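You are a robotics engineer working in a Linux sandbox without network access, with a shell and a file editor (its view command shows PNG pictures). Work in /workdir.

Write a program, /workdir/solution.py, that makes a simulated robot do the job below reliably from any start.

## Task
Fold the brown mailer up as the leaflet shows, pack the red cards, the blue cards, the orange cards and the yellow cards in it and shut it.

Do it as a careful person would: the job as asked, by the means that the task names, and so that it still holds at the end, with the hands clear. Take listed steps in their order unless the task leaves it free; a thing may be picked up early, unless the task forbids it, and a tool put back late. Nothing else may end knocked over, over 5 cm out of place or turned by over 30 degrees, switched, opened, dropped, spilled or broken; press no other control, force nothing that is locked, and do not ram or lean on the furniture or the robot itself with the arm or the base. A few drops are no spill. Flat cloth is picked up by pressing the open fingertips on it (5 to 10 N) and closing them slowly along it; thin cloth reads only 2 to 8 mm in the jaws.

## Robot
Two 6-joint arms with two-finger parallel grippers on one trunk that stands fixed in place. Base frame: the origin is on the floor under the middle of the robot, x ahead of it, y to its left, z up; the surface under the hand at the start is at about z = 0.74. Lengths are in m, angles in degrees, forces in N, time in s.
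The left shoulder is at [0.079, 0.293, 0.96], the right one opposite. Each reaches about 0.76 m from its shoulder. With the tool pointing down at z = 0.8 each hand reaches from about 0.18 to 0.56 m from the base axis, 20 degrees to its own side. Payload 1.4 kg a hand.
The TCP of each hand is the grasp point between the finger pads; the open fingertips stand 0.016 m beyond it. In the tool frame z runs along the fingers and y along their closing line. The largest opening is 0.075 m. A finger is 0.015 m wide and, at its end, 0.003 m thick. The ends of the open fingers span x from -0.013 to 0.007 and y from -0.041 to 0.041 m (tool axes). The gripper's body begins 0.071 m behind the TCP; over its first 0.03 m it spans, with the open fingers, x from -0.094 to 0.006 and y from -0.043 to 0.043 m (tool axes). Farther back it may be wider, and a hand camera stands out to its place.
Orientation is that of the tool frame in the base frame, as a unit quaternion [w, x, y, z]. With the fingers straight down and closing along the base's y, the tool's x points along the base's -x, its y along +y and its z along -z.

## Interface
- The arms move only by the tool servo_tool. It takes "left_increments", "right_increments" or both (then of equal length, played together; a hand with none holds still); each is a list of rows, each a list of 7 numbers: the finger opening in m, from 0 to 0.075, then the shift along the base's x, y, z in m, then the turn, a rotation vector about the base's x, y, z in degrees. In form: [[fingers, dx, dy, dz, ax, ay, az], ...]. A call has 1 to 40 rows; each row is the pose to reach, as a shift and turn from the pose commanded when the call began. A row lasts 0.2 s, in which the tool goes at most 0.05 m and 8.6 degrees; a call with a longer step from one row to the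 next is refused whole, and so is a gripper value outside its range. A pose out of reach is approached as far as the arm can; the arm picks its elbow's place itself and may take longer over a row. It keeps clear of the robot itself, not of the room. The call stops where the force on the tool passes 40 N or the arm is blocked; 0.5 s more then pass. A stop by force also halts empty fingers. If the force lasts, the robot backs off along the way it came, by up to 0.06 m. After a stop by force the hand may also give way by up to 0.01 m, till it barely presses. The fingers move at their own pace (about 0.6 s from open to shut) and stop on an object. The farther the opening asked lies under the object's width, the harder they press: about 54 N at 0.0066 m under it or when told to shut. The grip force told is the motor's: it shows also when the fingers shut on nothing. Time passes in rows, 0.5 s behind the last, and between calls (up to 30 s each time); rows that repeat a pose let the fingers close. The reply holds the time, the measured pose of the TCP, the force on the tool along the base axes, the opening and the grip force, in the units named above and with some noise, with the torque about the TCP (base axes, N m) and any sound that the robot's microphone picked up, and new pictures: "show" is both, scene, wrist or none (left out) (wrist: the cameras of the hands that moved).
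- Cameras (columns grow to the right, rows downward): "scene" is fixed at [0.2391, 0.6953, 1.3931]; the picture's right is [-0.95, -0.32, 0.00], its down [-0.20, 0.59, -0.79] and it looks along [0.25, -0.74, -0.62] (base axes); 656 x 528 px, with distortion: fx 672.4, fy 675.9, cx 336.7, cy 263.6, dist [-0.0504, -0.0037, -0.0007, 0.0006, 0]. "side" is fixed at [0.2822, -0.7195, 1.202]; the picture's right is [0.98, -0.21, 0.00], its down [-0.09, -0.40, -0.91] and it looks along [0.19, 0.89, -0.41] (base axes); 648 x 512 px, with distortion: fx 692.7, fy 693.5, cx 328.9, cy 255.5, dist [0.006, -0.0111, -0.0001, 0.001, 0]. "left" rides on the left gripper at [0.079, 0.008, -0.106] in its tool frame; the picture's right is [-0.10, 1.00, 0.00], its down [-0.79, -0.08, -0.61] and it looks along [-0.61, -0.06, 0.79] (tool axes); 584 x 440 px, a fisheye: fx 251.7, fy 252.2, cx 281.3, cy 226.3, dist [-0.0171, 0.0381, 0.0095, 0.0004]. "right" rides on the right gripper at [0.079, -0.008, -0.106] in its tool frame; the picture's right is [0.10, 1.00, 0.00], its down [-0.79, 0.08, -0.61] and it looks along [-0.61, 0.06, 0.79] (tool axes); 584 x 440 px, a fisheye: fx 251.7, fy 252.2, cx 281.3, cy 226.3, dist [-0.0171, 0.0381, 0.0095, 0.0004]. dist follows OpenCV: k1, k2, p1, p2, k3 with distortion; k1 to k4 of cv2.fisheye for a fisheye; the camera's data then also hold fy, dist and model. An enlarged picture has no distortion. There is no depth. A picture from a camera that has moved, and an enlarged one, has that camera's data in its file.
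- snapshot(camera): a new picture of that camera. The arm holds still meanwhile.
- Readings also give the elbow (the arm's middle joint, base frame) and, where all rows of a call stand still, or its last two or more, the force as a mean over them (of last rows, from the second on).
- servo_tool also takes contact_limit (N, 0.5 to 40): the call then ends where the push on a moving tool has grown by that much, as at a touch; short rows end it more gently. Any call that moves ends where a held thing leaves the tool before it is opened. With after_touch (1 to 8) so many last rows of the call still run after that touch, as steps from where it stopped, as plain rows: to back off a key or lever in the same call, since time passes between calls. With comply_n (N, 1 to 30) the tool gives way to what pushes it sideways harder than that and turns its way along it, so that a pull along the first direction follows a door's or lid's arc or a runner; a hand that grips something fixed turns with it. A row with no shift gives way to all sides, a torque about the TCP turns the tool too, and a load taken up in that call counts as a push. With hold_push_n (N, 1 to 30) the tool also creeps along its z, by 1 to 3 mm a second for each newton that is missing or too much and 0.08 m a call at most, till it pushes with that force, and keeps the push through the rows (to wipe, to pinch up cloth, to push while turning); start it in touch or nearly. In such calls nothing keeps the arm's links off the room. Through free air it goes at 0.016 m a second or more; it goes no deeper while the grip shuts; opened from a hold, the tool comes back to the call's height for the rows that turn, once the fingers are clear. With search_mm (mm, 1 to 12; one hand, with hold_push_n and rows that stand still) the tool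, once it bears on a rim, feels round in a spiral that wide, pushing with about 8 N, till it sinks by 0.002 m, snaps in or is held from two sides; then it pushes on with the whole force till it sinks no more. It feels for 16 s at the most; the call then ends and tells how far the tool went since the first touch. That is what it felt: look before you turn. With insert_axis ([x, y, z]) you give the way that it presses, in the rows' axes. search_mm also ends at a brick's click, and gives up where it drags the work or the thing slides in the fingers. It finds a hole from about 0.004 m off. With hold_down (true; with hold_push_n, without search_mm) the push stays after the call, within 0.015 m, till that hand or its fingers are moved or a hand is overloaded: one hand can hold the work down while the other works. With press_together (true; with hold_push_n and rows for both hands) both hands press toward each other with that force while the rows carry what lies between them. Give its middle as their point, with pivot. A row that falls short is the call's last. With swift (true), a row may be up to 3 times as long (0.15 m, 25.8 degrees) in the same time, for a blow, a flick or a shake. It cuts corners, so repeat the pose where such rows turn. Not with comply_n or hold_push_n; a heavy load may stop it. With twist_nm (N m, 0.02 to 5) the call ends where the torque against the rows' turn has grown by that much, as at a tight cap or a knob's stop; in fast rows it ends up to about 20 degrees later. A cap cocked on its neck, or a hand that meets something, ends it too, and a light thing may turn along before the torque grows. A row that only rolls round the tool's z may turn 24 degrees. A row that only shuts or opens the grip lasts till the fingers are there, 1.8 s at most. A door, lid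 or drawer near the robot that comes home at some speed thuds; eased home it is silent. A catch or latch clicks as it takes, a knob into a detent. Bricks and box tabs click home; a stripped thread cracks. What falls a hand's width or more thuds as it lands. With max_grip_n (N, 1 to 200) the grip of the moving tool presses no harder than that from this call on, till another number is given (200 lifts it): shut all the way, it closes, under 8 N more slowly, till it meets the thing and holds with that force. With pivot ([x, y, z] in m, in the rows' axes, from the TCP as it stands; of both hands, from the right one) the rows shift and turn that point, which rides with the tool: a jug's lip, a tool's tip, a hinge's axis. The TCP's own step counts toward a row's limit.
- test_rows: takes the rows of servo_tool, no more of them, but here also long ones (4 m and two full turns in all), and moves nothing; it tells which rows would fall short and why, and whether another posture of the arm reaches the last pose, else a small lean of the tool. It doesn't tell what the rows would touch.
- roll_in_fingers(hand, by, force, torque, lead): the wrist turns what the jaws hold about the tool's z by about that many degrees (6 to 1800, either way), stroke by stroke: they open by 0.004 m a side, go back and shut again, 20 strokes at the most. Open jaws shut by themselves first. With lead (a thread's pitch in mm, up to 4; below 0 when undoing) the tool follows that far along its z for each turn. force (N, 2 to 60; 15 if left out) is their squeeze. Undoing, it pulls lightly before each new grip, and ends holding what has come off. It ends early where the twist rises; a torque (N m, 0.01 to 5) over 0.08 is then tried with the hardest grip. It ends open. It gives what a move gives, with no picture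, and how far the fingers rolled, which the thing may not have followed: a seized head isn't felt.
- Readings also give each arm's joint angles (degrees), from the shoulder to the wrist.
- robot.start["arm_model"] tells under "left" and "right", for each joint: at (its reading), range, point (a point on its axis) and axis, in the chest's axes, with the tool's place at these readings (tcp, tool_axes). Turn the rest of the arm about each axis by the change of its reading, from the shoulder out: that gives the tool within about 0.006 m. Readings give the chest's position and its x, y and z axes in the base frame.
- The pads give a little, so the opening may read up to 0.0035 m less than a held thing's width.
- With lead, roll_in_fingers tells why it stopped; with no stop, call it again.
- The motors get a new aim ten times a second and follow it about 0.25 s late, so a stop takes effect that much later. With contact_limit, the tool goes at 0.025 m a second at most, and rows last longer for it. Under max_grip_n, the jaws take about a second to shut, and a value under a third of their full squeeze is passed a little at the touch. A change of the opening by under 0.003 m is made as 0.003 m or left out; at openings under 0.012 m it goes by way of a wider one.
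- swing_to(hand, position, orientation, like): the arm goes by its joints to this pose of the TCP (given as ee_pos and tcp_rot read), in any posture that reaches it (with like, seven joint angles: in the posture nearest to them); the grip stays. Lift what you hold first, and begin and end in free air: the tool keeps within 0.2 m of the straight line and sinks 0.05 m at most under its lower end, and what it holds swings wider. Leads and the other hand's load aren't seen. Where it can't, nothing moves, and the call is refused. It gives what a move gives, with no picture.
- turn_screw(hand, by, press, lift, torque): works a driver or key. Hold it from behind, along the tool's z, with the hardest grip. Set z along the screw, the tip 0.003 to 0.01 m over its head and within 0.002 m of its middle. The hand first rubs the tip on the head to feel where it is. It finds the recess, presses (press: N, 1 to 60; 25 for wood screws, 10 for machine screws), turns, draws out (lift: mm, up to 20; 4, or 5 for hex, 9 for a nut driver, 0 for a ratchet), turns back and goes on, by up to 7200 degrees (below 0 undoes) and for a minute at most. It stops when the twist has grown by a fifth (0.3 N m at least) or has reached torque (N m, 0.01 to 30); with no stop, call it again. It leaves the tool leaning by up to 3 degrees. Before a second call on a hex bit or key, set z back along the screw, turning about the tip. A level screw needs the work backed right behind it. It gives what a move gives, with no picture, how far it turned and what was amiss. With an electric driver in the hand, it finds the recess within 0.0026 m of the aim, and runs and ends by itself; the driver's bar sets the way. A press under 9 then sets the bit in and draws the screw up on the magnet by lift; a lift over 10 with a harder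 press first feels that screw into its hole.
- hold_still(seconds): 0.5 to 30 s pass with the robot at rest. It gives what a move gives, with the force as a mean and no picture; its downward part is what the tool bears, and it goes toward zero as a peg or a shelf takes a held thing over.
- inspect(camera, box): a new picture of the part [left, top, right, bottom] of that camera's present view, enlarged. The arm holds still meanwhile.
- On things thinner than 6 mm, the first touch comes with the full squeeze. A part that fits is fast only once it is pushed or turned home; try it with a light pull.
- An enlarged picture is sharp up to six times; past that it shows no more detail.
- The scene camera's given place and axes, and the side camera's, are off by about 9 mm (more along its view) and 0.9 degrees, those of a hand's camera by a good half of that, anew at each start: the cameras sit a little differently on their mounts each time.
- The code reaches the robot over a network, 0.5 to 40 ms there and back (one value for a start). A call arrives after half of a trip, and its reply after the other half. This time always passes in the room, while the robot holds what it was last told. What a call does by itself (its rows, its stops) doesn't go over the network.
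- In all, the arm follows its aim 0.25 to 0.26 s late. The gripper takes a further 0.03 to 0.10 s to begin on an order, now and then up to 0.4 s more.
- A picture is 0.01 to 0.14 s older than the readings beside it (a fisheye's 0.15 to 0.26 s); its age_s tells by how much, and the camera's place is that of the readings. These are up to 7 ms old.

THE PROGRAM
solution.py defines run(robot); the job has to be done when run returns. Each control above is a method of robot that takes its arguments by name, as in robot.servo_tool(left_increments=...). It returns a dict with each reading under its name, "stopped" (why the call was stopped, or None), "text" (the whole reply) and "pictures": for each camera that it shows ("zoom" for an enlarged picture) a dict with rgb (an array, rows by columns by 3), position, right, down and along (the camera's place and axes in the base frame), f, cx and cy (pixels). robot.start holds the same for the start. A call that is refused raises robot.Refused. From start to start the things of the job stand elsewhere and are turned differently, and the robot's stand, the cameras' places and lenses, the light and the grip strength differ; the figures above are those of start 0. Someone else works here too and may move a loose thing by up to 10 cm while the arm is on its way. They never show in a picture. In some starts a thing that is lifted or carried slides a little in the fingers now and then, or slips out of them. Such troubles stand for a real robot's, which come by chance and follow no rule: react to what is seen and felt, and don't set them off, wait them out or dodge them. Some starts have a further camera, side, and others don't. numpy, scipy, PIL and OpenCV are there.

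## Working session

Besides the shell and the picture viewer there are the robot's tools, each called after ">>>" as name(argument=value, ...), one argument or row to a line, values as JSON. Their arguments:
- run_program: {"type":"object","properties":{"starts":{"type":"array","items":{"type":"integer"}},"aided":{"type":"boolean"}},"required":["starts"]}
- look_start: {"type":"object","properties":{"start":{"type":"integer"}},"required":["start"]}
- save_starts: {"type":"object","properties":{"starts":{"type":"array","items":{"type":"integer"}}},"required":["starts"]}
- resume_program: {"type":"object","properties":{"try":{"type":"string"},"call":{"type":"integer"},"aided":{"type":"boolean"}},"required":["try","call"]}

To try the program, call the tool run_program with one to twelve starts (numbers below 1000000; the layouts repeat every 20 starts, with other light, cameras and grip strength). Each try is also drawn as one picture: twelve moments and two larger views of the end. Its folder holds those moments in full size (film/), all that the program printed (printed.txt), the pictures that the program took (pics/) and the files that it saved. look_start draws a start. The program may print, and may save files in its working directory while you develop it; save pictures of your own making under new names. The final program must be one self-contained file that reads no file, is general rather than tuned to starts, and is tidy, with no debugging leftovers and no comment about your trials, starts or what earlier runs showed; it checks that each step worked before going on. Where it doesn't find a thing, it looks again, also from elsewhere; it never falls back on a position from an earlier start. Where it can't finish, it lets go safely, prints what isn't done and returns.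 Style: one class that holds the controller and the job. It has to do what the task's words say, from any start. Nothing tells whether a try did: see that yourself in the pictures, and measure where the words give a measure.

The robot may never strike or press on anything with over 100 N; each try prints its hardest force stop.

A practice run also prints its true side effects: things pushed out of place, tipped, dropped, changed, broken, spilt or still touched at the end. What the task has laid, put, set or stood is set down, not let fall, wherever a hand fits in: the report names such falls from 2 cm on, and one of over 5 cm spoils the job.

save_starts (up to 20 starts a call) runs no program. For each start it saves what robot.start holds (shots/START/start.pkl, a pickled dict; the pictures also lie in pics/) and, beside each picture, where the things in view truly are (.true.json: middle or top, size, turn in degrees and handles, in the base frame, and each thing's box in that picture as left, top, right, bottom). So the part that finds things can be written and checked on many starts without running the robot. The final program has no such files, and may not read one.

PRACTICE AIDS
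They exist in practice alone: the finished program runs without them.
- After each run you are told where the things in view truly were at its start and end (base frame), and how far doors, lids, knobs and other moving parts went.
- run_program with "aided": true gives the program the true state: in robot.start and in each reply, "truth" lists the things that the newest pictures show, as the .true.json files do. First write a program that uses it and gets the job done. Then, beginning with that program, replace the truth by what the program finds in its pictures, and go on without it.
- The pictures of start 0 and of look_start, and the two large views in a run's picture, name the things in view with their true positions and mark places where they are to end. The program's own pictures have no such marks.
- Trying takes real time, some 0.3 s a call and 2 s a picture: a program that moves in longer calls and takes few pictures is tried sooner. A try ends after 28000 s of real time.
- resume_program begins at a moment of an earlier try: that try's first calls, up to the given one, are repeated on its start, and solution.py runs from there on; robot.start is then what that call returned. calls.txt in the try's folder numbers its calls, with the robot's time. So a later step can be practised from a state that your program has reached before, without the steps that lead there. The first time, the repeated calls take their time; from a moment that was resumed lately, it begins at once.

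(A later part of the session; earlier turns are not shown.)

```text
truly, parts that move: brown mailer left inner wall turns from 90 (shut) to 0 (open) degrees: 0 at the start, -0.1 to 0 on the way, -0.1 at the end; brown mailer left wall top turns from 90 (shut) to 0 (open) degrees: 0 at the start, 0 to 0.2 on the way, 0.2 at the end; brown mailer left front ear turns from 90 (shut) to 0 (open) degrees: -0 at the start, -0.1 to -0 on the way, 0 at the end; brown mailer right inner wall turns from 90 (shut) to 0 (open) degrees: 0 at the start, 0 to 0 on the way, -0 at the end; brown mailer left outer wall turns from 90 (shut) to 0 (open) degrees: 0 at the start, 0 to 0.2 on the way, 0.1 at the end; brown mailer right front ear turns from 90 (shut) to 0 (open) degrees: -0 at the start, -0 to -0 on the way, 0 at the end; brown mailer left back ear turns from 90 (shut) to 0 (open) degrees: 0 at the start, -6.4 to 0.1 on the way, -1 at the end; brown mailer back wall turns from 90 (shut) to 0 (open) degrees: -0 at the start, -0.1 to 137.8 on the way, 71.6 at the end
SETBACK 398 j.crease_walls() a crease does not stay folded
END call 398 t 721

start 37: the program ran to its end; ended at 305 s after 218 calls; force stops 1, the hardest at 40 N; side effects: none; picture: runs/097_start37/film.png
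truly, at the start (base frame, m): brown mailer middle [0.419, 0.044, 0.741], turned -65.0 degrees; red cards middle [0.534, 0.315, 0.749], turned -97.0 degrees; brown mailer inside top [0.422, 0.046, 0.743], turned -65.0 degrees; blue cards middle [0.6, -0.123, 0.749], turned -173.0 degrees; orange cards middle [0.699, 0.31, 0.749], turned 88.0 degrees; yellow cards middle [0.72, -0.112, 0.749], turned 175.0 degrees; pink ticket roll middle [0.338, -0.333, 0.755], turned -65.0 degrees; pink ticket roll middle [0.41, -0.332, 0.755], turned -15.0 degrees; brown mailer left inner wall middle [0.341, 0.214, 0.741], turned to 0.0 degrees (shut 90.0, open 0.0); brown mailer left wall top middle [0.354, 0.185, 0.741], turned to 0.0 degrees (shut 90.0, open 0.0); brown mailer left outer wall middle [0.367, 0.155, 0.741], turned to 0.0 degrees (shut 90.0, open 0.0); brown mailer left front ear middle [0.286, 0.113, 0.741], turned to -0.0 degrees (shut 90.0, open 0.0); brown mailer left back ear middle [0.452, 0.19, 0.741], turned to 0.0 degrees (shut 90.0, open 0.0); pink ticket roll middle [0.334, -0.26, 0.755], turned -90.0 degrees; pink ticket roll middle [0.472, -0.288, 0.755], turned 10.0 degrees; pink ticket roll middle [0.406, -0.258, 0.755], turned -40.0 degrees
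truly, at the end (base frame, m): brown mailer middle [0.295, 0.086, 0.742], turned -88.0 degrees; red cards middle [0.534, 0.315, 0.749], turned -97.0 degrees; brown mailer inside top [0.299, 0.086, 0.743], turned -88.0 degrees; blue cards middle [0.6, -0.123, 0.749], turned -173.0 degrees; orange cards middle [0.699, 0.31, 0.749], turned 88.0 degrees; yellow cards middle [0.72, -0.112, 0.749], turned 175.0 degrees; brown mailer left wall top middle [0.29, 0.241, 0.742], turned to 0.6 degrees (shut 90.0, open 0.0); brown mailer left inner wall middle [0.289, 0.273, 0.742], turned to 0.2 degrees (shut 90.0, open 0.0); brown mailer left outer wall middle [0.291, 0.208, 0.742], turned to -0.0 degrees (shut 90.0, open 0.0); brown mailer right inner wall middle [0.301, -0.101, 0.742], turned to -0.0 degrees (shut 90.0, open 0.0); brown mailer right wall top middle [0.3, -0.069, 0.742], turned to 0.3 degrees (shut 90.0, open 0.0); brown mailer left front ear middle [0.2, 0.201, 0.741], turned to -0.0 degrees (shut 90.0, open 0.0); brown mailer right outer wall middle [0.299, -0.036, 0.742], turned to 0.0 degrees (shut 90.0, open 0.0); brown mailer right front ear middle [0.207, -0.035, 0.741], turned to -0.0 degrees (shut 90.0, open 0.0); brown mailer left back ear middle [0.383, 0.207, 0.742], turned to 0.1 degrees (shut 90.0, open 0.0); brown mailer right back ear middle [0.391, -0.03, 0.742], turned to 0.1 degrees (shut 90.0, open 0.0)
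truly, parts that move: brown mailer left inner wall turns from 90 (shut) to 0 (open) degrees: 0 at the start, -0.1 to 0.2 on the way, 0.2 at the end; brown mailer left wall top turns from 90 (shut) to 0 (open) degrees: 0 at the start, 0 to 0.6 on the way, 0.6 at the end; brown mailer left outer wall turns from 90 (shut) to 0 (open) degrees: 0 at the start, -0.1 to 0.3 on the way, -0 at the end; brown mailer left front ear turns from 90 (shut) to 0 (open) degrees: -0 at the start, -0 to -0 on the way, -0 at the end; brown mailer left back ear turns from 90 (shut) to 0 (open) degrees: 0 at the start, 0 to 0.1 on the way, 0.1 at the end; brown mailer right front ear turns from 90 (shut) to 0 (open) degrees: -0 at the start, -0 to -0 on the way, -0 at the end; brown mailer left lid wing turns from 90 (shut) to 0 (open) degrees: 0 at the start, 0 to 159.9 on the way, 88.7 at the end; brown mailer back wall turns from 90 (shut) to 0 (open) degrees: -0 at the start, -0.1 to 0.4 on the way, -0.1 at the end
SETBACK 218 j.crease_lid() the mailer does not slide into reach
END call 218 t 304

start 32: the program ran to its end; ended at 500 s after 284 calls; force stops 0; side effects: none; picture: runs/097_start32/film.png
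truly, at the start (base frame, m): brown mailer middle [0.414, 0.023, 0.741], turned -80.0 degrees; red cards middle [0.702, 0.286, 0.749], turned -153.0 degrees; brown mailer inside top [0.418, 0.024, 0.743], turned -80.0 degrees; blue cards middle [0.578, -0.15, 0.749], turned -139.0 degrees; orange cards middle [0.571, 0.296, 0.749], turned 47.0 degrees; yellow cards middle [0.674, -0.137, 0.749], turned 44.0 degrees; brown mailer right front ear middle [0.343, -0.109, 0.741], turned to -0.0 degrees (shut 90.0, open 0.0); pink ticket roll middle [0.334, -0.26, 0.755], turned -90.0 degrees; brown mailer right outer wall middle [0.434, -0.098, 0.741], turned to 0.0 degrees (shut 90.0, open 0.0); brown mailer right wall top middle [0.44, -0.129, 0.741], turned to 0.0 degrees (shut 90.0, open 0.0); brown mailer right inner wall middle [0.445, -0.161, 0.741], turned to 0.0 degrees (shut 90.0, open 0.0); brown mailer front wall middle [0.323, 0.008, 0.741], turned to 0.0 degrees (shut 90.0, open 0.0); pink ticket roll middle [0.406, -0.258, 0.755], turned -40.0 degrees; pink ticket roll middle [0.338, -0.333, 0.755], turned -65.0 degrees; pink ticket roll middle [0.472, -0.288, 0.755], turned 10.0 degrees; pink ticket roll middle [0.41, -0.332, 0.755], turned -15.0 degrees
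truly, at the end (base frame, m): brown mailer middle [0.316, 0.089, 0.742], turned -90.0 degrees; red cards middle [0.702, 0.286, 0.749], turned -153.0 degrees; brown mailer inside top [0.32, 0.089, 0.743], turned -90.0 degrees; blue cards middle [0.578, -0.15, 0.749], turned -139.0 degrees; orange cards middle [0.571, 0.296, 0.749], turned 47.0 degrees; yellow cards middle [0.674, -0.137, 0.749], turned 44.0 degrees; brown mailer left inner wall middle [0.315, 0.276, 0.742], turned to 0.0 degrees (shut 90.0, open 0.0); brown mailer left wall top middle [0.316, 0.244, 0.742], turned to 0.4 degrees (shut 90.0, open 0.0); brown mailer right inner wall middle [0.317, -0.097, 0.742], turned to -0.0 degrees (shut 90.0, open 0.0); brown mailer right wall top middle [0.317, -0.066, 0.742], turned to 0.2 degrees (shut 90.0, open 0.0); brown mailer left outer wall middle [0.316, 0.212, 0.742], turned to 0.0 degrees (shut 90.0, open 0.0); brown mailer left front ear middle [0.224, 0.207, 0.741], turned to -0.0 degrees (shut 90.0, open 0.0); brown mailer right outer wall middle [0.317, -0.033, 0.742], turned to 0.0 degrees (shut 90.0, open 0.0); brown mailer right front ear middle [0.225, -0.03, 0.741], turned to 0.0 degrees (shut 90.0, open 0.0); brown mailer right back ear middle [0.408, -0.029, 0.742], turned to 0.1 degrees (shut 90.0, open 0.0); brown mailer left back ear middle [0.407, 0.208, 0.742], turned to 0.2 degrees (shut 90.0, open 0.0)
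truly, parts that move: brown mailer right front ear turns from 90 (shut) to 0 (open) degrees: -0 at the start, -0 to -0 on the way, 0 at the end; brown mailer right outer wall turns from 90 (shut) to 0 (open) degrees: 0 at the start, 0 to 0.5 on the way, 0 at the end; brown mailer right wall top turns from 90 (shut) to 0 (open) degrees: 0 at the start, 0 to 0.2 on the way, 0.2 at the end; brown mailer right inner wall turns from 90 (shut) to 0 (open) degrees: 0 at the start, 0 to 0 on the way, -0 at the end; brown mailer front wall turns from 90 (shut) to 0 (open) degrees: 0 at the start, 0 to 0 on the way, 0 at the end; brown mailer left inner wall turns from 90 (shut) to 0 (open) degrees: 0 at the start, 0 to 0 on the way, 0 at the end; brown mailer left wall top turns from 90 (shut) to 0 (open) degrees: 0 at the start, 0 to 0.4 on the way, 0.4 at the end; brown mailer left front ear turns from 90 (shut) to 0 (open) degrees: -0 at the start, -0 to -0 on the way, -0 at the end
SETBACK 284 j.crease_lid() a crease does not stay folded
END call 284 t 498

start 34: the program ran to its end; ended at 1482 s after 872 calls; force stops 2, the hardest at 40 N; side effects: none; picture: runs/097_start34/film.png
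truly, at the start (base frame, m): brown mailer middle [0.387, -0.012, 0.741], turned -91.0 degrees; red cards middle [0.493, 0.213, 0.749], turned 0.0 degrees; brown mailer inside top [0.391, -0.012, 0.743], turned -91.0 degrees; blue cards middle [0.595, -0.2, 0.749], turned 2.0 degrees; orange cards middle [0.585, 0.191, 0.749], turned 10.0 degrees; yellow cards middle [0.673, -0.243, 0.749], turned -17.0 degrees; pink ticket roll middle [0.36, -0.432, 0.755], turned -15.0 degrees; pink ticket roll middle [0.288, -0.433, 0.755], turned -65.0 degrees; pink ticket roll middle [0.422, -0.388, 0.755], turned 10.0 degrees; pink ticket roll middle [0.356, -0.358, 0.755], turned -40.0 degrees; pink ticket roll middle [0.284, -0.36, 0.755], turned -90.0 degrees; peg stand middle [0.547, -0.39, 0.767], turned -90.0 degrees; brown mailer right inner wall middle [0.384, -0.198, 0.741], turned to 0.0 degrees (shut 90.0, open 0.0); brown mailer left inner wall middle [0.391, 0.175, 0.741], turned to 0.0 degrees (shut 90.0, open 0.0); brown mailer right wall top middle [0.385, -0.167, 0.741], turned to 0.0 degrees (shut 90.0, open 0.0); brown mailer left wall top middle [0.39, 0.143, 0.741], turned to 0.0 degrees (shut 90.0, open 0.0)
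truly, at the end (base frame, m): brown mailer middle [0.414, 0.0, 0.741], turned -111.0 degrees; red cards middle [0.454, 0.013, 0.752], turned -22.0 degrees; brown mailer inside top [0.418, -0.002, 0.743], turned -111.0 degrees; blue cards middle [0.428, -0.05, 0.752], turned -22.0 degrees; orange cards middle [0.401, 0.048, 0.752], turned -20.0 degrees; yellow cards middle [0.376, -0.026, 0.752], turned -22.0 degrees; brown mailer right wall top middle [0.382, -0.084, 0.8], turned to 88.8 degrees (shut 90.0, open 0.0); brown mailer left wall top middle [0.447, 0.084, 0.799], turned to 91.2 degrees (shut 90.0, open 0.0); brown mailer left front ear middle [0.414, 0.097, 0.77], turned to 89.6 degrees (shut 90.0, open 0.0); brown mailer right back ear middle [0.414, -0.097, 0.769], turned to 89.6 degrees (shut 90.0, open 0.0); brown mailer right outer wall middle [0.38, -0.087, 0.771], turned to 89.5 degrees (shut 90.0, open 0.0); brown mailer right lid wing middle [0.385, -0.075, 0.776], turned to 93.8 degrees (shut 90.0, open 0.0); brown mailer right inner wall middle [0.383, -0.081, 0.771], turned to 90.5 degrees (shut 90.0, open 0.0); brown mailer left outer wall middle [0.448, 0.087, 0.771], turned to 89.5 degrees (shut 90.0, open 0.0); brown mailer left lid wing middle [0.444, 0.076, 0.776], turned to 89.9 degrees (shut 90.0, open 0.0); brown mailer left inner wall middle [0.446, 0.08, 0.771], turned to 88.1 degrees (shut 90.0, open 0.0)
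truly, parts that move: brown mailer right inner wall turns from 90 (shut) to 0 (open) degrees: 0 at the start, -0.1 to 110.5 on the way, 90.5 at the end; brown mailer left inner wall turns from 90 (shut) to 0 (open) degrees: 0 at the start, 0 to 104.8 on the way, 88.1 at the end; brown mailer right wall top turns from 90 (shut) to 0 (open) degrees: 0 at the start, 0 to 96.3 on the way, 88.8 at the end; brown mailer left wall top turns from 90 (shut) to 0 (open) degrees: 0 at the start, 0 to 98.1 on the way, 91.2 at the end; brown mailer right front ear turns from 90 (shut) to 0 (open) degrees: -0 at the start, -35 to 155.9 on the way, 89.6 at the end; brown mailer left outer wall turns from 90 (shut) to 0 (open) degrees: 0 at the start, -0.1 to 90 on the way, 89.5 at the end; brown mailer left front ear turns from 90 (shut) to 0 (open) degrees: -0 at the start, -35 to 149 on the way, 89.6 at the end; brown mailer left back ear turns from 90 (shut) to 0 (open) degrees: 0 at the start, -4 to 149.6 on the way, 89.6 at the end
END call 872 t 1480

start 40: the program ran to its end; ended at 1438 s after 865 calls; force stops 0; side effects: none; picture: runs/097_start40/film.png
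truly, at the start (base frame, m): brown mailer middle [0.287, -0.014, 0.741], turned -67.0 degrees; red cards middle [0.475, 0.251, 0.749], turned -137.0 degrees; brown mailer inside top [0.291, -0.013, 0.743], turned -67.0 degrees; blue cards middle [0.504, -0.171, 0.749], turned 118.0 degrees; orange cards middle [0.603, 0.17, 0.749], turned -82.0 degrees; yellow cards middle [0.604, -0.085, 0.749], turned 10.0 degrees; brown mailer right outer wall middle [0.336, -0.127, 0.741], turned to 0.0 degrees (shut 90.0, open 0.0); brown mailer right wall top middle [0.348, -0.157, 0.741], turned to 0.0 degrees (shut 90.0, open 0.0); brown mailer right front ear middle [0.25, -0.159, 0.741], turned to -0.0 degrees (shut 90.0, open 0.0); brown mailer right inner wall middle [0.361, -0.186, 0.741], turned to 0.0 degrees (shut 90.0, open 0.0); brown mailer right back ear middle [0.418, -0.087, 0.741], turned to 0.0 degrees (shut 90.0, open 0.0); brown mailer front wall middle [0.202, -0.051, 0.741], turned to 0.0 degrees (shut 90.0, open 0.0); brown mailer back wall middle [0.373, 0.022, 0.741], turned to -0.0 degrees (shut 90.0, open 0.0); pink ticket roll middle [0.306, -0.308, 0.755], turned -40.0 degrees; brown mailer right lid wing middle [0.499, -0.036, 0.741], turned to 0.0 degrees (shut 90.0, open 0.0); pink ticket roll middle [0.234, -0.31, 0.755], turned -90.0 degrees
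truly, at the end (base frame, m): brown mailer middle [0.396, 0.043, 0.741], turned -112.0 degrees; red cards middle [0.438, 0.064, 0.752], turned 159.0 degrees; brown mailer inside top [0.4, 0.041, 0.743], turned -112.0 degrees; blue cards middle [0.411, -0.004, 0.752], turned 157.0 degrees; orange cards middle [0.384, 0.088, 0.752], turned 158.0 degrees; yellow cards middle [0.358, 0.019, 0.752], turned -23.0 degrees; brown mailer right wall top middle [0.363, -0.041, 0.799], turned to 93.5 degrees (shut 90.0, open 0.0); brown mailer left wall top middle [0.43, 0.127, 0.799], turned to 91.3 degrees (shut 90.0, open 0.0); brown mailer left front ear middle [0.397, 0.14, 0.77], turned to 89.6 degrees (shut 90.0, open 0.0); brown mailer right back ear middle [0.395, -0.054, 0.769], turned to 89.6 degrees (shut 90.0, open 0.0); brown mailer right outer wall middle [0.362, -0.044, 0.771], turned to 89.5 degrees (shut 90.0, open 0.0); brown mailer right lid wing middle [0.366, -0.031, 0.776], turned to 94.8 degrees (shut 90.0, open 0.0); brown mailer right inner wall middle [0.364, -0.037, 0.771], turned to 85.8 degrees (shut 90.0, open 0.0); brown mailer left outer wall middle [0.431, 0.13, 0.771], turned to 89.5 degrees (shut 90.0, open 0.0); brown mailer left lid wing middle [0.427, 0.119, 0.776], turned to 89.7 degrees (shut 90.0, open 0.0); brown mailer left inner wall middle [0.428, 0.123, 0.771], turned to 88.0 degrees (shut 90.0, open 0.0)
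truly, parts that move: brown mailer right outer wall turns from 90 (shut) to 0 (open) degrees: 0 at the start, -0.1 to 89.9 on the way, 89.5 at the end; brown mailer right wall top turns from 90 (shut) to 0 (open) degrees: 0 at the start, -0.1 to 98.2 on the way, 93.5 at the end; brown mailer right front ear turns from 90 (shut) to 0 (open) degrees: -0 at the start, -28.7 to 151.5 on the way, 89.6 at the end; brown mailer right inner wall turns from 90 (shut) to 0 (open) degrees: 0 at the start, 0 to 108.6 on the way, 85.8 at the end; brown mailer right back ear turns from 90 (shut) to 0 (open) degrees: 0 at the start, -6.6 to 151.6 on the way, 89.6 at the end; brown mailer front wall turns from 90 (shut) to 0 (open) degrees: 0 at the start, 0 to 147 on the way, 89.4 at the end; brown mailer back wall turns from 90 (shut) to 0 (open) degrees: -0 at the start, -0 to 137.9 on the way, 91 at the end; brown mailer right lid wing turns from 90 (shut) to 0 (open) degrees: 0 at the start, 0 to 158.8 on the way, 94.8 at the end
END call 865 t 1436

start 41: the program ran to its end; ended at 1863 s after 1058 calls; force stops 0; side effects: none; picture: runs/097_start41/film.png
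truly, at the start (base frame, m): brown mailer middle [0.238, -0.001, 0.741], turned -107.0 degrees; red cards middle [0.454, 0.152, 0.749], turned 26.0 degrees; brown mailer inside top [0.242, -0.002, 0.743], turned -107.0 degrees; blue cards middle [0.455, -0.247, 0.749], turned -8.0 degrees; orange cards middle [0.562, 0.211, 0.749], turned 115.0 degrees; yellow cards middle [0.541, -0.224, 0.749], turned 65.0 degrees; pink ticket roll middle [0.26, -0.432, 0.755], turned -15.0 degrees; pink ticket roll middle [0.188, -0.433, 0.755], turned -65.0 degrees; pink ticket roll middle [0.322, -0.388, 0.755], turned 10.0 degrees; pink ticket roll middle [0.256, -0.358, 0.755], turned -40.0 degrees; pink ticket roll middle [0.184, -0.36, 0.755], turned -90.0 degrees; peg stand middle [0.447, -0.39, 0.767], turned -90.0 degrees; brown mailer left inner wall middle [0.291, 0.178, 0.741], turned to 0.0 degrees (shut 90.0, open 0.0); brown mailer right inner wall middle [0.184, -0.18, 0.741], turned to 0.0 degrees (shut 90.0, open 0.0); brown mailer left wall top middle [0.282, 0.148, 0.741], turned to 0.0 degrees (shut 90.0, open 0.0); brown mailer right wall top middle [0.193, -0.149, 0.741], turned to 0.0 degrees (shut 90.0, open 0.0)
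truly, at the end (base frame, m): brown mailer middle [0.402, -0.007, 0.741], turned -113.0 degrees; red cards middle [0.458, 0.022, 0.752], turned -23.0 degrees; brown mailer inside top [0.406, -0.009, 0.743], turned -113.0 degrees; blue cards middle [0.419, -0.054, 0.752], turned -22.0 degrees; orange cards middle [0.393, 0.04, 0.752], turned -22.0 degrees; yellow cards middle [0.361, -0.032, 0.752], turned 157.0 degrees; brown mailer right wall top middle [0.367, -0.09, 0.799], turned to 93.3 degrees (shut 90.0, open 0.0); brown mailer left wall top middle [0.438, 0.076, 0.799], turned to 94.6 degrees (shut 90.0, open 0.0); brown mailer left front ear middle [0.405, 0.09, 0.77], turned to 89.6 degrees (shut 90.0, open 0.0); brown mailer right lid wing middle [0.368, -0.081, 0.784], turned to 92.4 degrees (shut 90.0, open 0.0); brown mailer right back ear middle [0.399, -0.104, 0.769], turned to 89.6 degrees (shut 90.0, open 0.0); brown mailer right outer wall middle [0.366, -0.093, 0.771], turned to 89.5 degrees (shut 90.0, open 0.0); brown mailer left lid wing middle [0.432, 0.069, 0.784], turned to 90.5 degrees (shut 90.0, open 0.0); brown mailer right inner wall middle [0.369, -0.087, 0.771], turned to 86.0 degrees (shut 90.0, open 0.0); brown mailer left outer wall middle [0.439, 0.079, 0.771], turned to 89.6 degrees (shut 90.0, open 0.0); brown mailer left inner wall middle [0.436, 0.072, 0.77], turned to 84.7 degrees (shut 90.0, open 0.0)
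truly, parts that move: brown mailer left inner wall turns from 90 (shut) to 0 (open) degrees: 0 at the start, 0 to 99.5 on the way, 84.7 at the end; brown mailer right inner wall turns from 90 (shut) to 0 (open) degrees: 0 at the start, 0 to 110.5 on the way, 86 at the end; brown mailer left wall top turns from 90 (shut) to 0 (open) degrees: 0 at the start, 0 to 98.1 on the way, 94.6 at the end; brown mailer right wall top turns from 90 (shut) to 0 (open) degrees: 0 at the start, -0.1 to 97.9 on the way, 93.3 at the end; brown mailer right back ear turns from 90 (shut) to 0 (open) degrees: 0 at the start, -6.1 to 153.7 on the way, 89.6 at the end; brown mailer right lid wing turns from 90 (shut) to 0 (open) degrees: 0 at the start, 0 to 155.2 on the way, 92.4 at the end; brown mailer left outer wall turns from 90 (shut) to 0 (open) degrees: 0 at the start, -0.1 to 90.4 on the way, 89.6 at the end; brown mailer left back ear turns from 90 (shut) to 0 (open) degrees: 0 at the start, -6.1 to 149.9 on the way, 89.6 at the end
SETBACK 1058 j.close_box() the lid does not stay shut
END call 1058 t 1862

start 43: the program ran to its end; ended at 1403 s after 798 calls; force stops 0; side effects: none; picture: runs/097_start43/film.png
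truly, at the start (base frame, m): brown mailer middle [0.303, -0.045, 0.741], turned -98.0 degrees; red cards middle [0.448, 0.149, 0.749], turned -9.0 degrees; brown mailer inside top [0.307, -0.046, 0.743], turned -98.0 degrees; blue cards middle [0.426, -0.285, 0.749], turned -38.0 degrees; orange cards middle [0.575, 0.106, 0.749], turned -124.0 degrees; yellow cards middle [0.56, -0.302, 0.749], turned 21.0 degrees; brown mailer right back ear middle [0.378, -0.175, 0.741], turned to 0.0 degrees (shut 90.0, open 0.0); brown mailer right wall top middle [0.282, -0.199, 0.741], turned to 0.0 degrees (shut 90.0, open 0.0); brown mailer right outer wall middle [0.286, -0.167, 0.741], turned to 0.0 degrees (shut 90.0, open 0.0); brown mailer right inner wall middle [0.278, -0.23, 0.741], turned to 0.0 degrees (shut 90.0, open 0.0); brown mailer right lid wing middle [0.473, -0.173, 0.741], turned to 0.0 degrees (shut 90.0, open 0.0); brown mailer right front ear middle [0.196, -0.15, 0.741], turned to -0.0 degrees (shut 90.0, open 0.0); brown mailer back wall middle [0.395, -0.058, 0.741], turned to -0.0 degrees (shut 90.0, open 0.0); pink ticket roll middle [0.306, -0.408, 0.755], turned -40.0 degrees; brown mailer lid middle [0.486, -0.071, 0.741], turned to -0.0 degrees (shut 90.0, open 0.0); brown mailer front wall middle [0.211, -0.033, 0.741], turned to 0.0 degrees (shut 90.0, open 0.0)
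truly, at the end (base frame, m): brown mailer middle [0.409, -0.058, 0.741], turned -113.0 degrees; red cards middle [0.454, -0.035, 0.752], turned -22.0 degrees; brown mailer inside top [0.413, -0.06, 0.743], turned -113.0 degrees; blue cards middle [0.426, -0.105, 0.752], turned -21.0 degrees; orange cards middle [0.4, -0.012, 0.752], turned 157.0 degrees; yellow cards middle [0.372, -0.082, 0.752], turned 159.0 degrees; brown mailer right wall top middle [0.375, -0.142, 0.799], turned to 93.5 degrees (shut 90.0, open 0.0); brown mailer left wall top middle [0.444, 0.025, 0.799], turned to 91.3 degrees (shut 90.0, open 0.0); brown mailer right back ear middle [0.407, -0.155, 0.769], turned to 89.6 degrees (shut 90.0, open 0.0); brown mailer left front ear middle [0.411, 0.039, 0.77], turned to 89.6 degrees (shut 90.0, open 0.0); brown mailer right outer wall middle [0.373, -0.145, 0.771], turned to 89.5 degrees (shut 90.0, open 0.0); brown mailer right lid wing middle [0.378, -0.133, 0.776], turned to 93.9 degrees (shut 90.0, open 0.0); brown mailer right inner wall middle [0.376, -0.138, 0.771], turned to 85.8 degrees (shut 90.0, open 0.0); brown mailer left outer wall middle [0.445, 0.028, 0.771], turned to 89.5 degrees (shut 90.0, open 0.0); brown mailer left lid wing middle [0.441, 0.017, 0.776], turned to 90.0 degrees (shut 90.0, open 0.0); brown mailer right front ear middle [0.342, -0.128, 0.77], turned to 89.6 degrees (shut 90.0, open 0.0)
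truly, parts that move: brown mailer right back ear turns from 90 (shut) to 0 (open) degrees: 0 at the start, -4.8 to 154.1 on the way, 89.6 at the end; brown mailer right wall top turns from 90 (shut) to 0 (open) degrees: 0 at the start, -0.1 to 98 on the way, 93.5 at the end; brown mailer right outer wall turns from 90 (shut) to 0 (open) degrees: 0 at the start, -0.1 to 90 on the way, 89.5 at the end; brown mailer right inner wall turns from 90 (shut) to 0 (open) degrees: 0 at the start, 0 to 110.1 on the way, 85.8 at the end; brown mailer right lid wing turns from 90 (shut) to 0 (open) degrees: 0 at the start, 0 to 158 on the way, 93.9 at the end; brown mailer right front ear turns from 90 (shut) to 0 (open) degrees: -0 at the start, -10.5 to 152.2 on the way, 89.6 at the end; brown mailer back wall turns from 90 (shut) to 0 (open) degrees: -0 at the start, -0 to 137 on the way, 90.6 at the end; brown mailer lid turns from 90 (shut) to 0 (open) degrees: -0 at the start, -124.3 to 91.5 on the way, 91.5 at the end
END call 798 t 1397

start 44: the program ran to its end; ended at 1449 s after 859 calls; force stops 1, the hardest at 43 N; side effects: none; picture: runs/097_start44/film.png
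truly, at the start (base frame, m): brown mailer middle [0.323, -0.071, 0.741], turned -75.0 degrees; red cards middle [0.392, 0.205, 0.749], turned 151.0 degrees; brown mailer inside top [0.326, -0.07, 0.743], turned -75.0 degrees; blue cards middle [0.552, -0.226, 0.749], turned -160.0 degrees; orange cards middle [0.581, 0.177, 0.749], turned 144.0 degrees; yellow cards middle [0.477, -0.23, 0.749], turned 0.0 degrees; brown mailer right outer wall middle [0.354, -0.189, 0.741], turned to 0.0 degrees (shut 90.0, open 0.0); brown mailer left wall top middle [0.283, 0.079, 0.741], turned to 0.0 degrees (shut 90.0, open 0.0); brown mailer left outer wall middle [0.291, 0.048, 0.741], turned to 0.0 degrees (shut 90.0, open 0.0); brown mailer right wall top middle [0.363, -0.22, 0.741], turned to 0.0 degrees (shut 90.0, open 0.0); brown mailer left back ear middle [0.381, 0.068, 0.741], turned to 0.0 degrees (shut 90.0, open 0.0); brown mailer left inner wall middle [0.274, 0.11, 0.741], turned to 0.0 degrees (shut 90.0, open 0.0); brown mailer right inner wall middle [0.371, -0.251, 0.741], turned to 0.0 degrees (shut 90.0, open 0.0); brown mailer right back ear middle [0.442, -0.161, 0.741], turned to 0.0 degrees (shut 90.0, open 0.0); brown mailer right front ear middle [0.265, -0.209, 0.741], turned to -0.0 degrees (shut 90.0, open 0.0); brown mailer back wall middle [0.413, -0.047, 0.741], turned to -0.0 degrees (shut 90.0, open 0.0)
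truly, at the end (base frame, m): brown mailer middle [0.41, -0.002, 0.741], turned -112.0 degrees; red cards middle [0.452, 0.021, 0.752], turned 158.0 degrees; brown mailer inside top [0.413, -0.003, 0.743], turned -112.0 degrees; blue cards middle [0.434, -0.046, 0.752], turned 158.0 degrees; orange cards middle [0.399, 0.045, 0.752], turned -22.0 degrees; yellow cards middle [0.374, -0.019, 0.752], turned -22.0 degrees; brown mailer right wall top middle [0.375, -0.085, 0.799], turned to 93.4 degrees (shut 90.0, open 0.0); brown mailer right back ear middle [0.408, -0.098, 0.769], turned to 89.6 degrees (shut 90.0, open 0.0); brown mailer left wall top middle [0.444, 0.082, 0.799], turned to 93.6 degrees (shut 90.0, open 0.0); brown mailer right lid wing middle [0.38, -0.075, 0.776], turned to 98.0 degrees (shut 90.0, open 0.0); brown mailer right outer wall middle [0.374, -0.088, 0.771], turned to 89.5 degrees (shut 90.0, open 0.0); brown mailer right inner wall middle [0.377, -0.082, 0.771], turned to 85.9 degrees (shut 90.0, open 0.0); brown mailer right front ear middle [0.342, -0.071, 0.77], turned to 89.6 degrees (shut 90.0, open 0.0); brown mailer lid middle [0.41, -0.002, 0.797], turned to 91.2 degrees (shut 90.0, open 0.0); brown mailer left lid wing middle [0.44, 0.075, 0.776], turned to 89.9 degrees (shut 90.0, open 0.0); brown mailer left front ear middle [0.411, 0.095, 0.77], turned to 89.6 degrees (shut 90.0, open 0.0)
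truly, parts that move: brown mailer right outer wall turns from 90 (shut) to 0 (open) degrees: 0 at the start, -0.1 to 90 on the way, 89.5 at the end; brown mailer left wall top turns from 90 (shut) to 0 (open) degrees: 0 at the start, 0 to 98.1 on the way, 93.6 at the end; brown mailer left outer wall turns from 90 (shut) to 0 (open) degrees: 0 at the start, -0.1 to 90.1 on the way, 89.5 at the end; brown mailer right wall top turns from 90 (shut) to 0 (open) degrees: 0 at the start, 0 to 95 on the way, 93.4 at the end; brown mailer left back ear turns from 90 (shut) to 0 (open) degrees: 0 at the start, -5.6 to 151.7 on the way, 89.6 at the end; brown mailer left inner wall turns from 90 (shut) to 0 (open) degrees: 0 at the start, 0 to 107.4 on the way, 85.7 at the end; brown mailer right inner wall turns from 90 (shut) to 0 (open) degrees: 0 at the start, -0.1 to 110.1 on the way, 85.9 at the end; brown mailer right back ear turns from 90 (shut) to 0 (open) degrees: 0 at the start, -5.6 to 151.4 on the way, 89.6 at the end
END call 859 t 1448

start 45: the program ran to its end; ended at 1334 s after 799 calls; force stops 0; side effects: none; picture: runs/097_start45/film.png
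truly, at the start (base frame, m): brown mailer middle [0.296, 0.005, 0.741], turned -88.0 degrees; red cards middle [0.421, 0.218, 0.749], turned 1.0 degrees; brown mailer inside top [0.3, 0.005, 0.743], turned -88.0 degrees; blue cards middle [0.458, -0.214, 0.749], turned -128.0 degrees; orange cards middle [0.586, 0.201, 0.749], turned 42.0 degrees; yellow cards middle [0.581, -0.212, 0.749], turned 127.0 degrees; pink ticket roll middle [0.238, -0.433, 0.755], turned -65.0 degrees; pink ticket roll middle [0.31, -0.432, 0.755], turned -15.0 degrees; pink ticket roll middle [0.234, -0.36, 0.755], turned -90.0 degrees; pink ticket roll middle [0.306, -0.358, 0.755], turned -40.0 degrees; pink ticket roll middle [0.372, -0.388, 0.755], turned 10.0 degrees; peg stand middle [0.497, -0.39, 0.767], turned -90.0 degrees; brown mailer right inner wall middle [0.301, -0.182, 0.741], turned to 0.0 degrees (shut 90.0, open 0.0); brown mailer right wall top middle [0.3, -0.15, 0.741], turned to 0.0 degrees (shut 90.0, open 0.0); brown mailer left inner wall middle [0.291, 0.192, 0.741], turned to 0.0 degrees (shut 90.0, open 0.0); brown mailer right outer wall middle [0.299, -0.117, 0.741], turned to 0.0 degrees (shut 90.0, open 0.0)
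truly, at the end (base frame, m): brown mailer middle [0.404, -0.008, 0.741], turned -110.0 degrees; red cards middle [0.448, 0.017, 0.752], turned -20.0 degrees; brown mailer inside top [0.408, -0.009, 0.743], turned -110.0 degrees; blue cards middle [0.423, -0.053, 0.752], turned -19.0 degrees; orange cards middle [0.393, 0.04, 0.752], turned -20.0 degrees; yellow cards middle [0.367, -0.033, 0.752], turned 161.0 degrees; brown mailer right wall top middle [0.373, -0.092, 0.799], turned to 93.4 degrees (shut 90.0, open 0.0); brown mailer left wall top middle [0.435, 0.077, 0.799], turned to 91.3 degrees (shut 90.0, open 0.0); brown mailer left front ear middle [0.402, 0.089, 0.77], turned to 89.6 degrees (shut 90.0, open 0.0); brown mailer right back ear middle [0.405, -0.104, 0.769], turned to 89.6 degrees (shut 90.0, open 0.0); brown mailer right outer wall middle [0.371, -0.095, 0.771], turned to 89.5 degrees (shut 90.0, open 0.0); brown mailer right lid wing middle [0.376, -0.082, 0.776], turned to 95.9 degrees (shut 90.0, open 0.0); brown mailer right inner wall middle [0.374, -0.089, 0.771], turned to 85.9 degrees (shut 90.0, open 0.0); brown mailer left outer wall middle [0.437, 0.08, 0.771], turned to 89.5 degrees (shut 90.0, open 0.0); brown mailer left lid wing middle [0.432, 0.07, 0.776], turned to 89.5 degrees (shut 90.0, open 0.0); brown mailer right front ear middle [0.339, -0.08, 0.77], turned to 89.6 degrees (shut 90.0, open 0.0)
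truly, parts that move: brown mailer right inner wall turns from 90 (shut) to 0 (open) degrees: 0 at the start, 0 to 109.6 on the way, 85.9 at the end; brown mailer right wall top turns from 90 (shut) to 0 (open) degrees: 0 at the start, 0 to 97.7 on the way, 93.4 at the end; brown mailer left inner wall turns from 90 (shut) to 0 (open) degrees: 0 at the start, -0.1 to 108.6 on the way, 88 at the end; brown mailer right outer wall turns from 90 (shut) to 0 (open) degrees: 0 at the start, -0.1 to 90 on the way, 89.5 at the end; brown mailer left wall top turns from 90 (shut) to 0 (open) degrees: 0 at the start, 0 to 98.2 on the way, 91.3 at the end; brown mailer left outer wall turns from 90 (shut) to 0 (open) degrees: 0 at the start, -0.1 to 90.4 on the way, 89.5 at the end; brown mailer left back ear turns from 90 (shut) to 0 (open) degrees: 0 at the start, -5.2 to 152.2 on the way, 89.6 at the end; brown mailer left lid wing turns from 90 (shut) to 0 (open) degrees: 0 at the start, 0 to 158.2 on the way, 89.5 at the end
END call 799 t 1332

start 47: the program ran to its end; ended at 1328 s after 779 calls; force stops 0; side effects: none; picture: runs/097_start47/film.png
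truly, at the start (base frame, m): brown mailer middle [0.251, -0.001, 0.741], turned -96.0 degrees; red cards middle [0.397, 0.191, 0.749], turned 131.0 degrees; brown mailer inside top [0.255, -0.002, 0.743], turned -96.0 degrees; blue cards middle [0.539, -0.239, 0.749], turned 11.0 degrees; orange cards middle [0.536, 0.184, 0.749], turned -150.0 degrees; yellow cards middle [0.403, -0.216, 0.749], turned -94.0 degrees; brown mailer left outer wall middle [0.263, 0.12, 0.741], turned to 0.0 degrees (shut 90.0, open 0.0); brown mailer left wall top middle [0.266, 0.153, 0.741], turned to 0.0 degrees (shut 90.0, open 0.0); brown mailer left back ear middle [0.354, 0.107, 0.741], turned to 0.0 degrees (shut 90.0, open 0.0); brown mailer left inner wall middle [0.269, 0.184, 0.741], turned to 0.0 degrees (shut 90.0, open 0.0); pink ticket roll middle [0.26, -0.432, 0.755], turned -15.0 degrees; pink ticket roll middle [0.322, -0.388, 0.755], turned 10.0 degrees; brown mailer left front ear middle [0.171, 0.125, 0.741], turned to -0.0 degrees (shut 90.0, open 0.0); brown mailer back wall middle [0.344, -0.011, 0.741], turned to -0.0 degrees (shut 90.0, open 0.0); brown mailer left lid wing middle [0.446, 0.083, 0.741], turned to 0.0 degrees (shut 90.0, open 0.0); pink ticket roll middle [0.188, -0.433, 0.755], turned -65.0 degrees
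truly, at the end (base frame, m): brown mailer middle [0.397, -0.011, 0.741], turned -109.0 degrees; red cards middle [0.439, 0.016, 0.752], turned -18.0 degrees; brown mailer inside top [0.4, -0.012, 0.743], turned -109.0 degrees; blue cards middle [0.415, -0.056, 0.752], turned -18.0 degrees; orange cards middle [0.382, 0.037, 0.752], turned 162.0 degrees; yellow cards middle [0.36, -0.034, 0.752], turned -19.0 degrees; brown mailer right wall top middle [0.367, -0.096, 0.799], turned to 93.4 degrees (shut 90.0, open 0.0); brown mailer left wall top middle [0.426, 0.074, 0.799], turned to 90.9 degrees (shut 90.0, open 0.0); brown mailer right back ear middle [0.4, -0.107, 0.769], turned to 89.6 degrees (shut 90.0, open 0.0); brown mailer left front ear middle [0.392, 0.086, 0.77], turned to 89.6 degrees (shut 90.0, open 0.0); brown mailer right outer wall middle [0.366, -0.099, 0.771], turned to 89.5 degrees (shut 90.0, open 0.0); brown mailer right lid wing middle [0.37, -0.087, 0.776], turned to 93.3 degrees (shut 90.0, open 0.0); brown mailer right inner wall middle [0.369, -0.093, 0.771], turned to 85.8 degrees (shut 90.0, open 0.0); brown mailer left outer wall middle [0.427, 0.078, 0.771], turned to 89.5 degrees (shut 90.0, open 0.0); brown mailer left lid wing middle [0.423, 0.067, 0.776], turned to 90.0 degrees (shut 90.0, open 0.0); brown mailer left inner wall middle [0.425, 0.071, 0.771], turned to 88.4 degrees (shut 90.0, open 0.0)
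truly, parts that move: brown mailer left outer wall turns from 90 (shut) to 0 (open) degrees: 0 at the start, -0.1 to 90.4 on the way, 89.5 at the end; brown mailer left wall top turns from 90 (shut) to 0 (open) degrees: 0 at the start, 0 to 98.2 on the way, 90.9 at the end; brown mailer left back ear turns from 90 (shut) to 0 (open) degrees: 0 at the start, -5.6 to 148.6 on the way, 89.6 at the end; brown mailer left inner wall turns from 90 (shut) to 0 (open) degrees: 0 at the start, 0 to 108 on the way, 88.4 at the end; brown mailer left front ear turns from 90 (shut) to 0 (open) degrees: -0 at the start, -23.1 to 145 on the way, 89.6 at the end; brown mailer back wall turns from 90 (shut) to 0 (open) degrees: -0 at the start, -0.1 to 137.4 on the way, 91 at the end; brown mailer left lid wing turns from 90 (shut) to 0 (open) degrees: 0 at the start, 0 to 162.2 on the way, 90 at the end; brown mailer right inner wall turns from 90 (shut) to 0 (open) degrees: 0 at the start, 0 to 110.1 on the way, 85.8 at the end
END call 779 t 1322
```

```bash
cd /workdir; cat tmp/sm.py; python3 tmp/sm.py 097 39 37 32 31 | cut -c1-2500
```

```text
"""sm.py runprefix [starts] : compact story of each run"""
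import sys,glob,re
for d in sorted(glob.glob('/workdir/runs/%s_start*'%sys.argv[1]),key=lambda d:int(d.split('start')[-1])):
    if len(sys.argv)>2 and d.split('start')[-1] not in sys.argv[2:]: continue
    out=[]; last=None
    for l in open(d+'/log.txt'):
        w=l.split()
        if not w: continue
        if len(w)>2 and w[1]=='look':
            pos=[float(x) for x in re.search(r'\[([^\]]*)\]',l)[1].split()]
            e=re.search(r'err \[([^\]]*)\] \S+(.*)',l); rest=e[2] if e else l.split(']')[-1].split(None,1)[-1] if len(l.split(']')[-1].split())>1 else ''
            A=re.findall(r'(\w+) (-?\d+)(\([^)]*\))?',rest); want=re.search(r'\{(.*)\}',l)
            if want: A=[a for a in A if a[0] in want[1].split()][:1] if len(want[1].split())>4 else [a for a in A if a[0]==(want[1].split() or [''])[0]]
            t=' '.join(a+b for a,b,c in A[-1:])
            if float(w[2])<.22: t+='(score%s)'%w[2]
            if e and max(abs(float(x)) for x in e[1].split())>3: t+='(err%s)'%','.join(e[1].split())
            out.append(t or '.')
        elif w[0]=='==': out.append('|%s=%s|'%(w[2],w[4]))
        elif w[0] in('shift','drag'): out.append(w[0]+':'+w[1][0])
        elif w[0]=='pick':
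            v=[float(x) for x in re.search(r'\[([^\]]*)\]',l)[1].split()]; out.append('P'+w[1][0]+('(MOVED %d %d)'%tuple(v) if max(map(abs,v))>6 else ''))
        elif w[0]=='opening' and not 38<float(w[1])<52: out.append('op%s'%w[1])
        elif w[0]=='NOTE' and 'stopped in' in l and 'left the tool' not in l: out.append('STOP#%s(%s)'%(w[1],re.sub(r'.*\((\w+) hand\): (the force on the tool passed its limit at )?([^(;]*).*',r'\1 \3',l.strip())[:30]))
        elif w[0]=='NOTE' and re.search('thud|crack',l): out.append('THUD#'+w[1])
        elif w[0]=='settle' and float(w[2])>4.5: out.append('settle(%s,%s)'%(w[1],w[2]))
        elif w[0] in('SETBACK','CRASH','left','calibration','still','WARN','Not','Done'): out.append('<'+l.strip()[:90]+'>')
    import collections; C=collections.Counter(); o2=[]
    for t in out:
        k=re.sub(r'[-\d. ]','',t); C[k]+=1
        if C[k]<=4 or t=='.' and o2[-2:]!=['.','.'] or re.match(r'[a-z]+[LR]?-?\d|\|',t): o2.append(t)
    out=o2+['{%s x%d}'%x for x in C.items() if x[1]>6 and x[0]]
    print(d.split('start')[-1]+':',' '.join(out).replace('. .','..').replace('. .','..'))
31: <still 96.7> <calibration [12, 12] 6.6> . |cal=62| shift:r Pr ... |arr=102| wL12 wL95 |wing=155| flap62 wR10 wR94 |lid=245| . back73 front16 front17 front17 front17 front17 <SETBACK 398 j.crease_walls() a crease does not stay folded>
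32: <still 98.6> <calibration [12, 12] 7.1> . |cal=62| .. |arr=82| wL10 wL96 |wing=127| flap27 flap31 . flap39 . flap30 <SETBACK 284 j.crease_lid() a crease does not stay folded>
37: <still 63.4> <calibration [12, 12] 6.1> . |cal=62| .. |arr=82| wL12 wL99 |wing=131| STOP#160(left 40 N ) op0.0 flap52 .. <SETBACK 218 j.crease_lid() the mailer does not slide into reach>
39: <still 35.5> <calibration [12, 12] 5.5> . |cal=62| shift:r Pr . shift:b Pb .. |arr=123| wL11 wL99 |wing=171| flap71 wR11 wR94 |lid=261| back74 front13 front89 iL14 iR12 |walls=358| feL87 beL90 feR90 beR89 |ears=493| front86 lid-74 |side1=557| lid-74 |side2=597| drag:r <WARN moved red [435. 236.] [558. 191.] #604> . drag:r <WARN moved red [436. 237.] [558. 192.] #613> . drag:r <WARN moved red [436. 236.] [557. 191.] #622> . Pr . shift:b Pb . Pb . drag:o . Po . Py settle(2.9,4.9) . |packed=755| lid5 lid3 lid25 lid24 lid24(err3.2,2.) STOP#905(left 143 N ) op0.0 lid72 lid72 lid92 |end=967| {lid x9}
```

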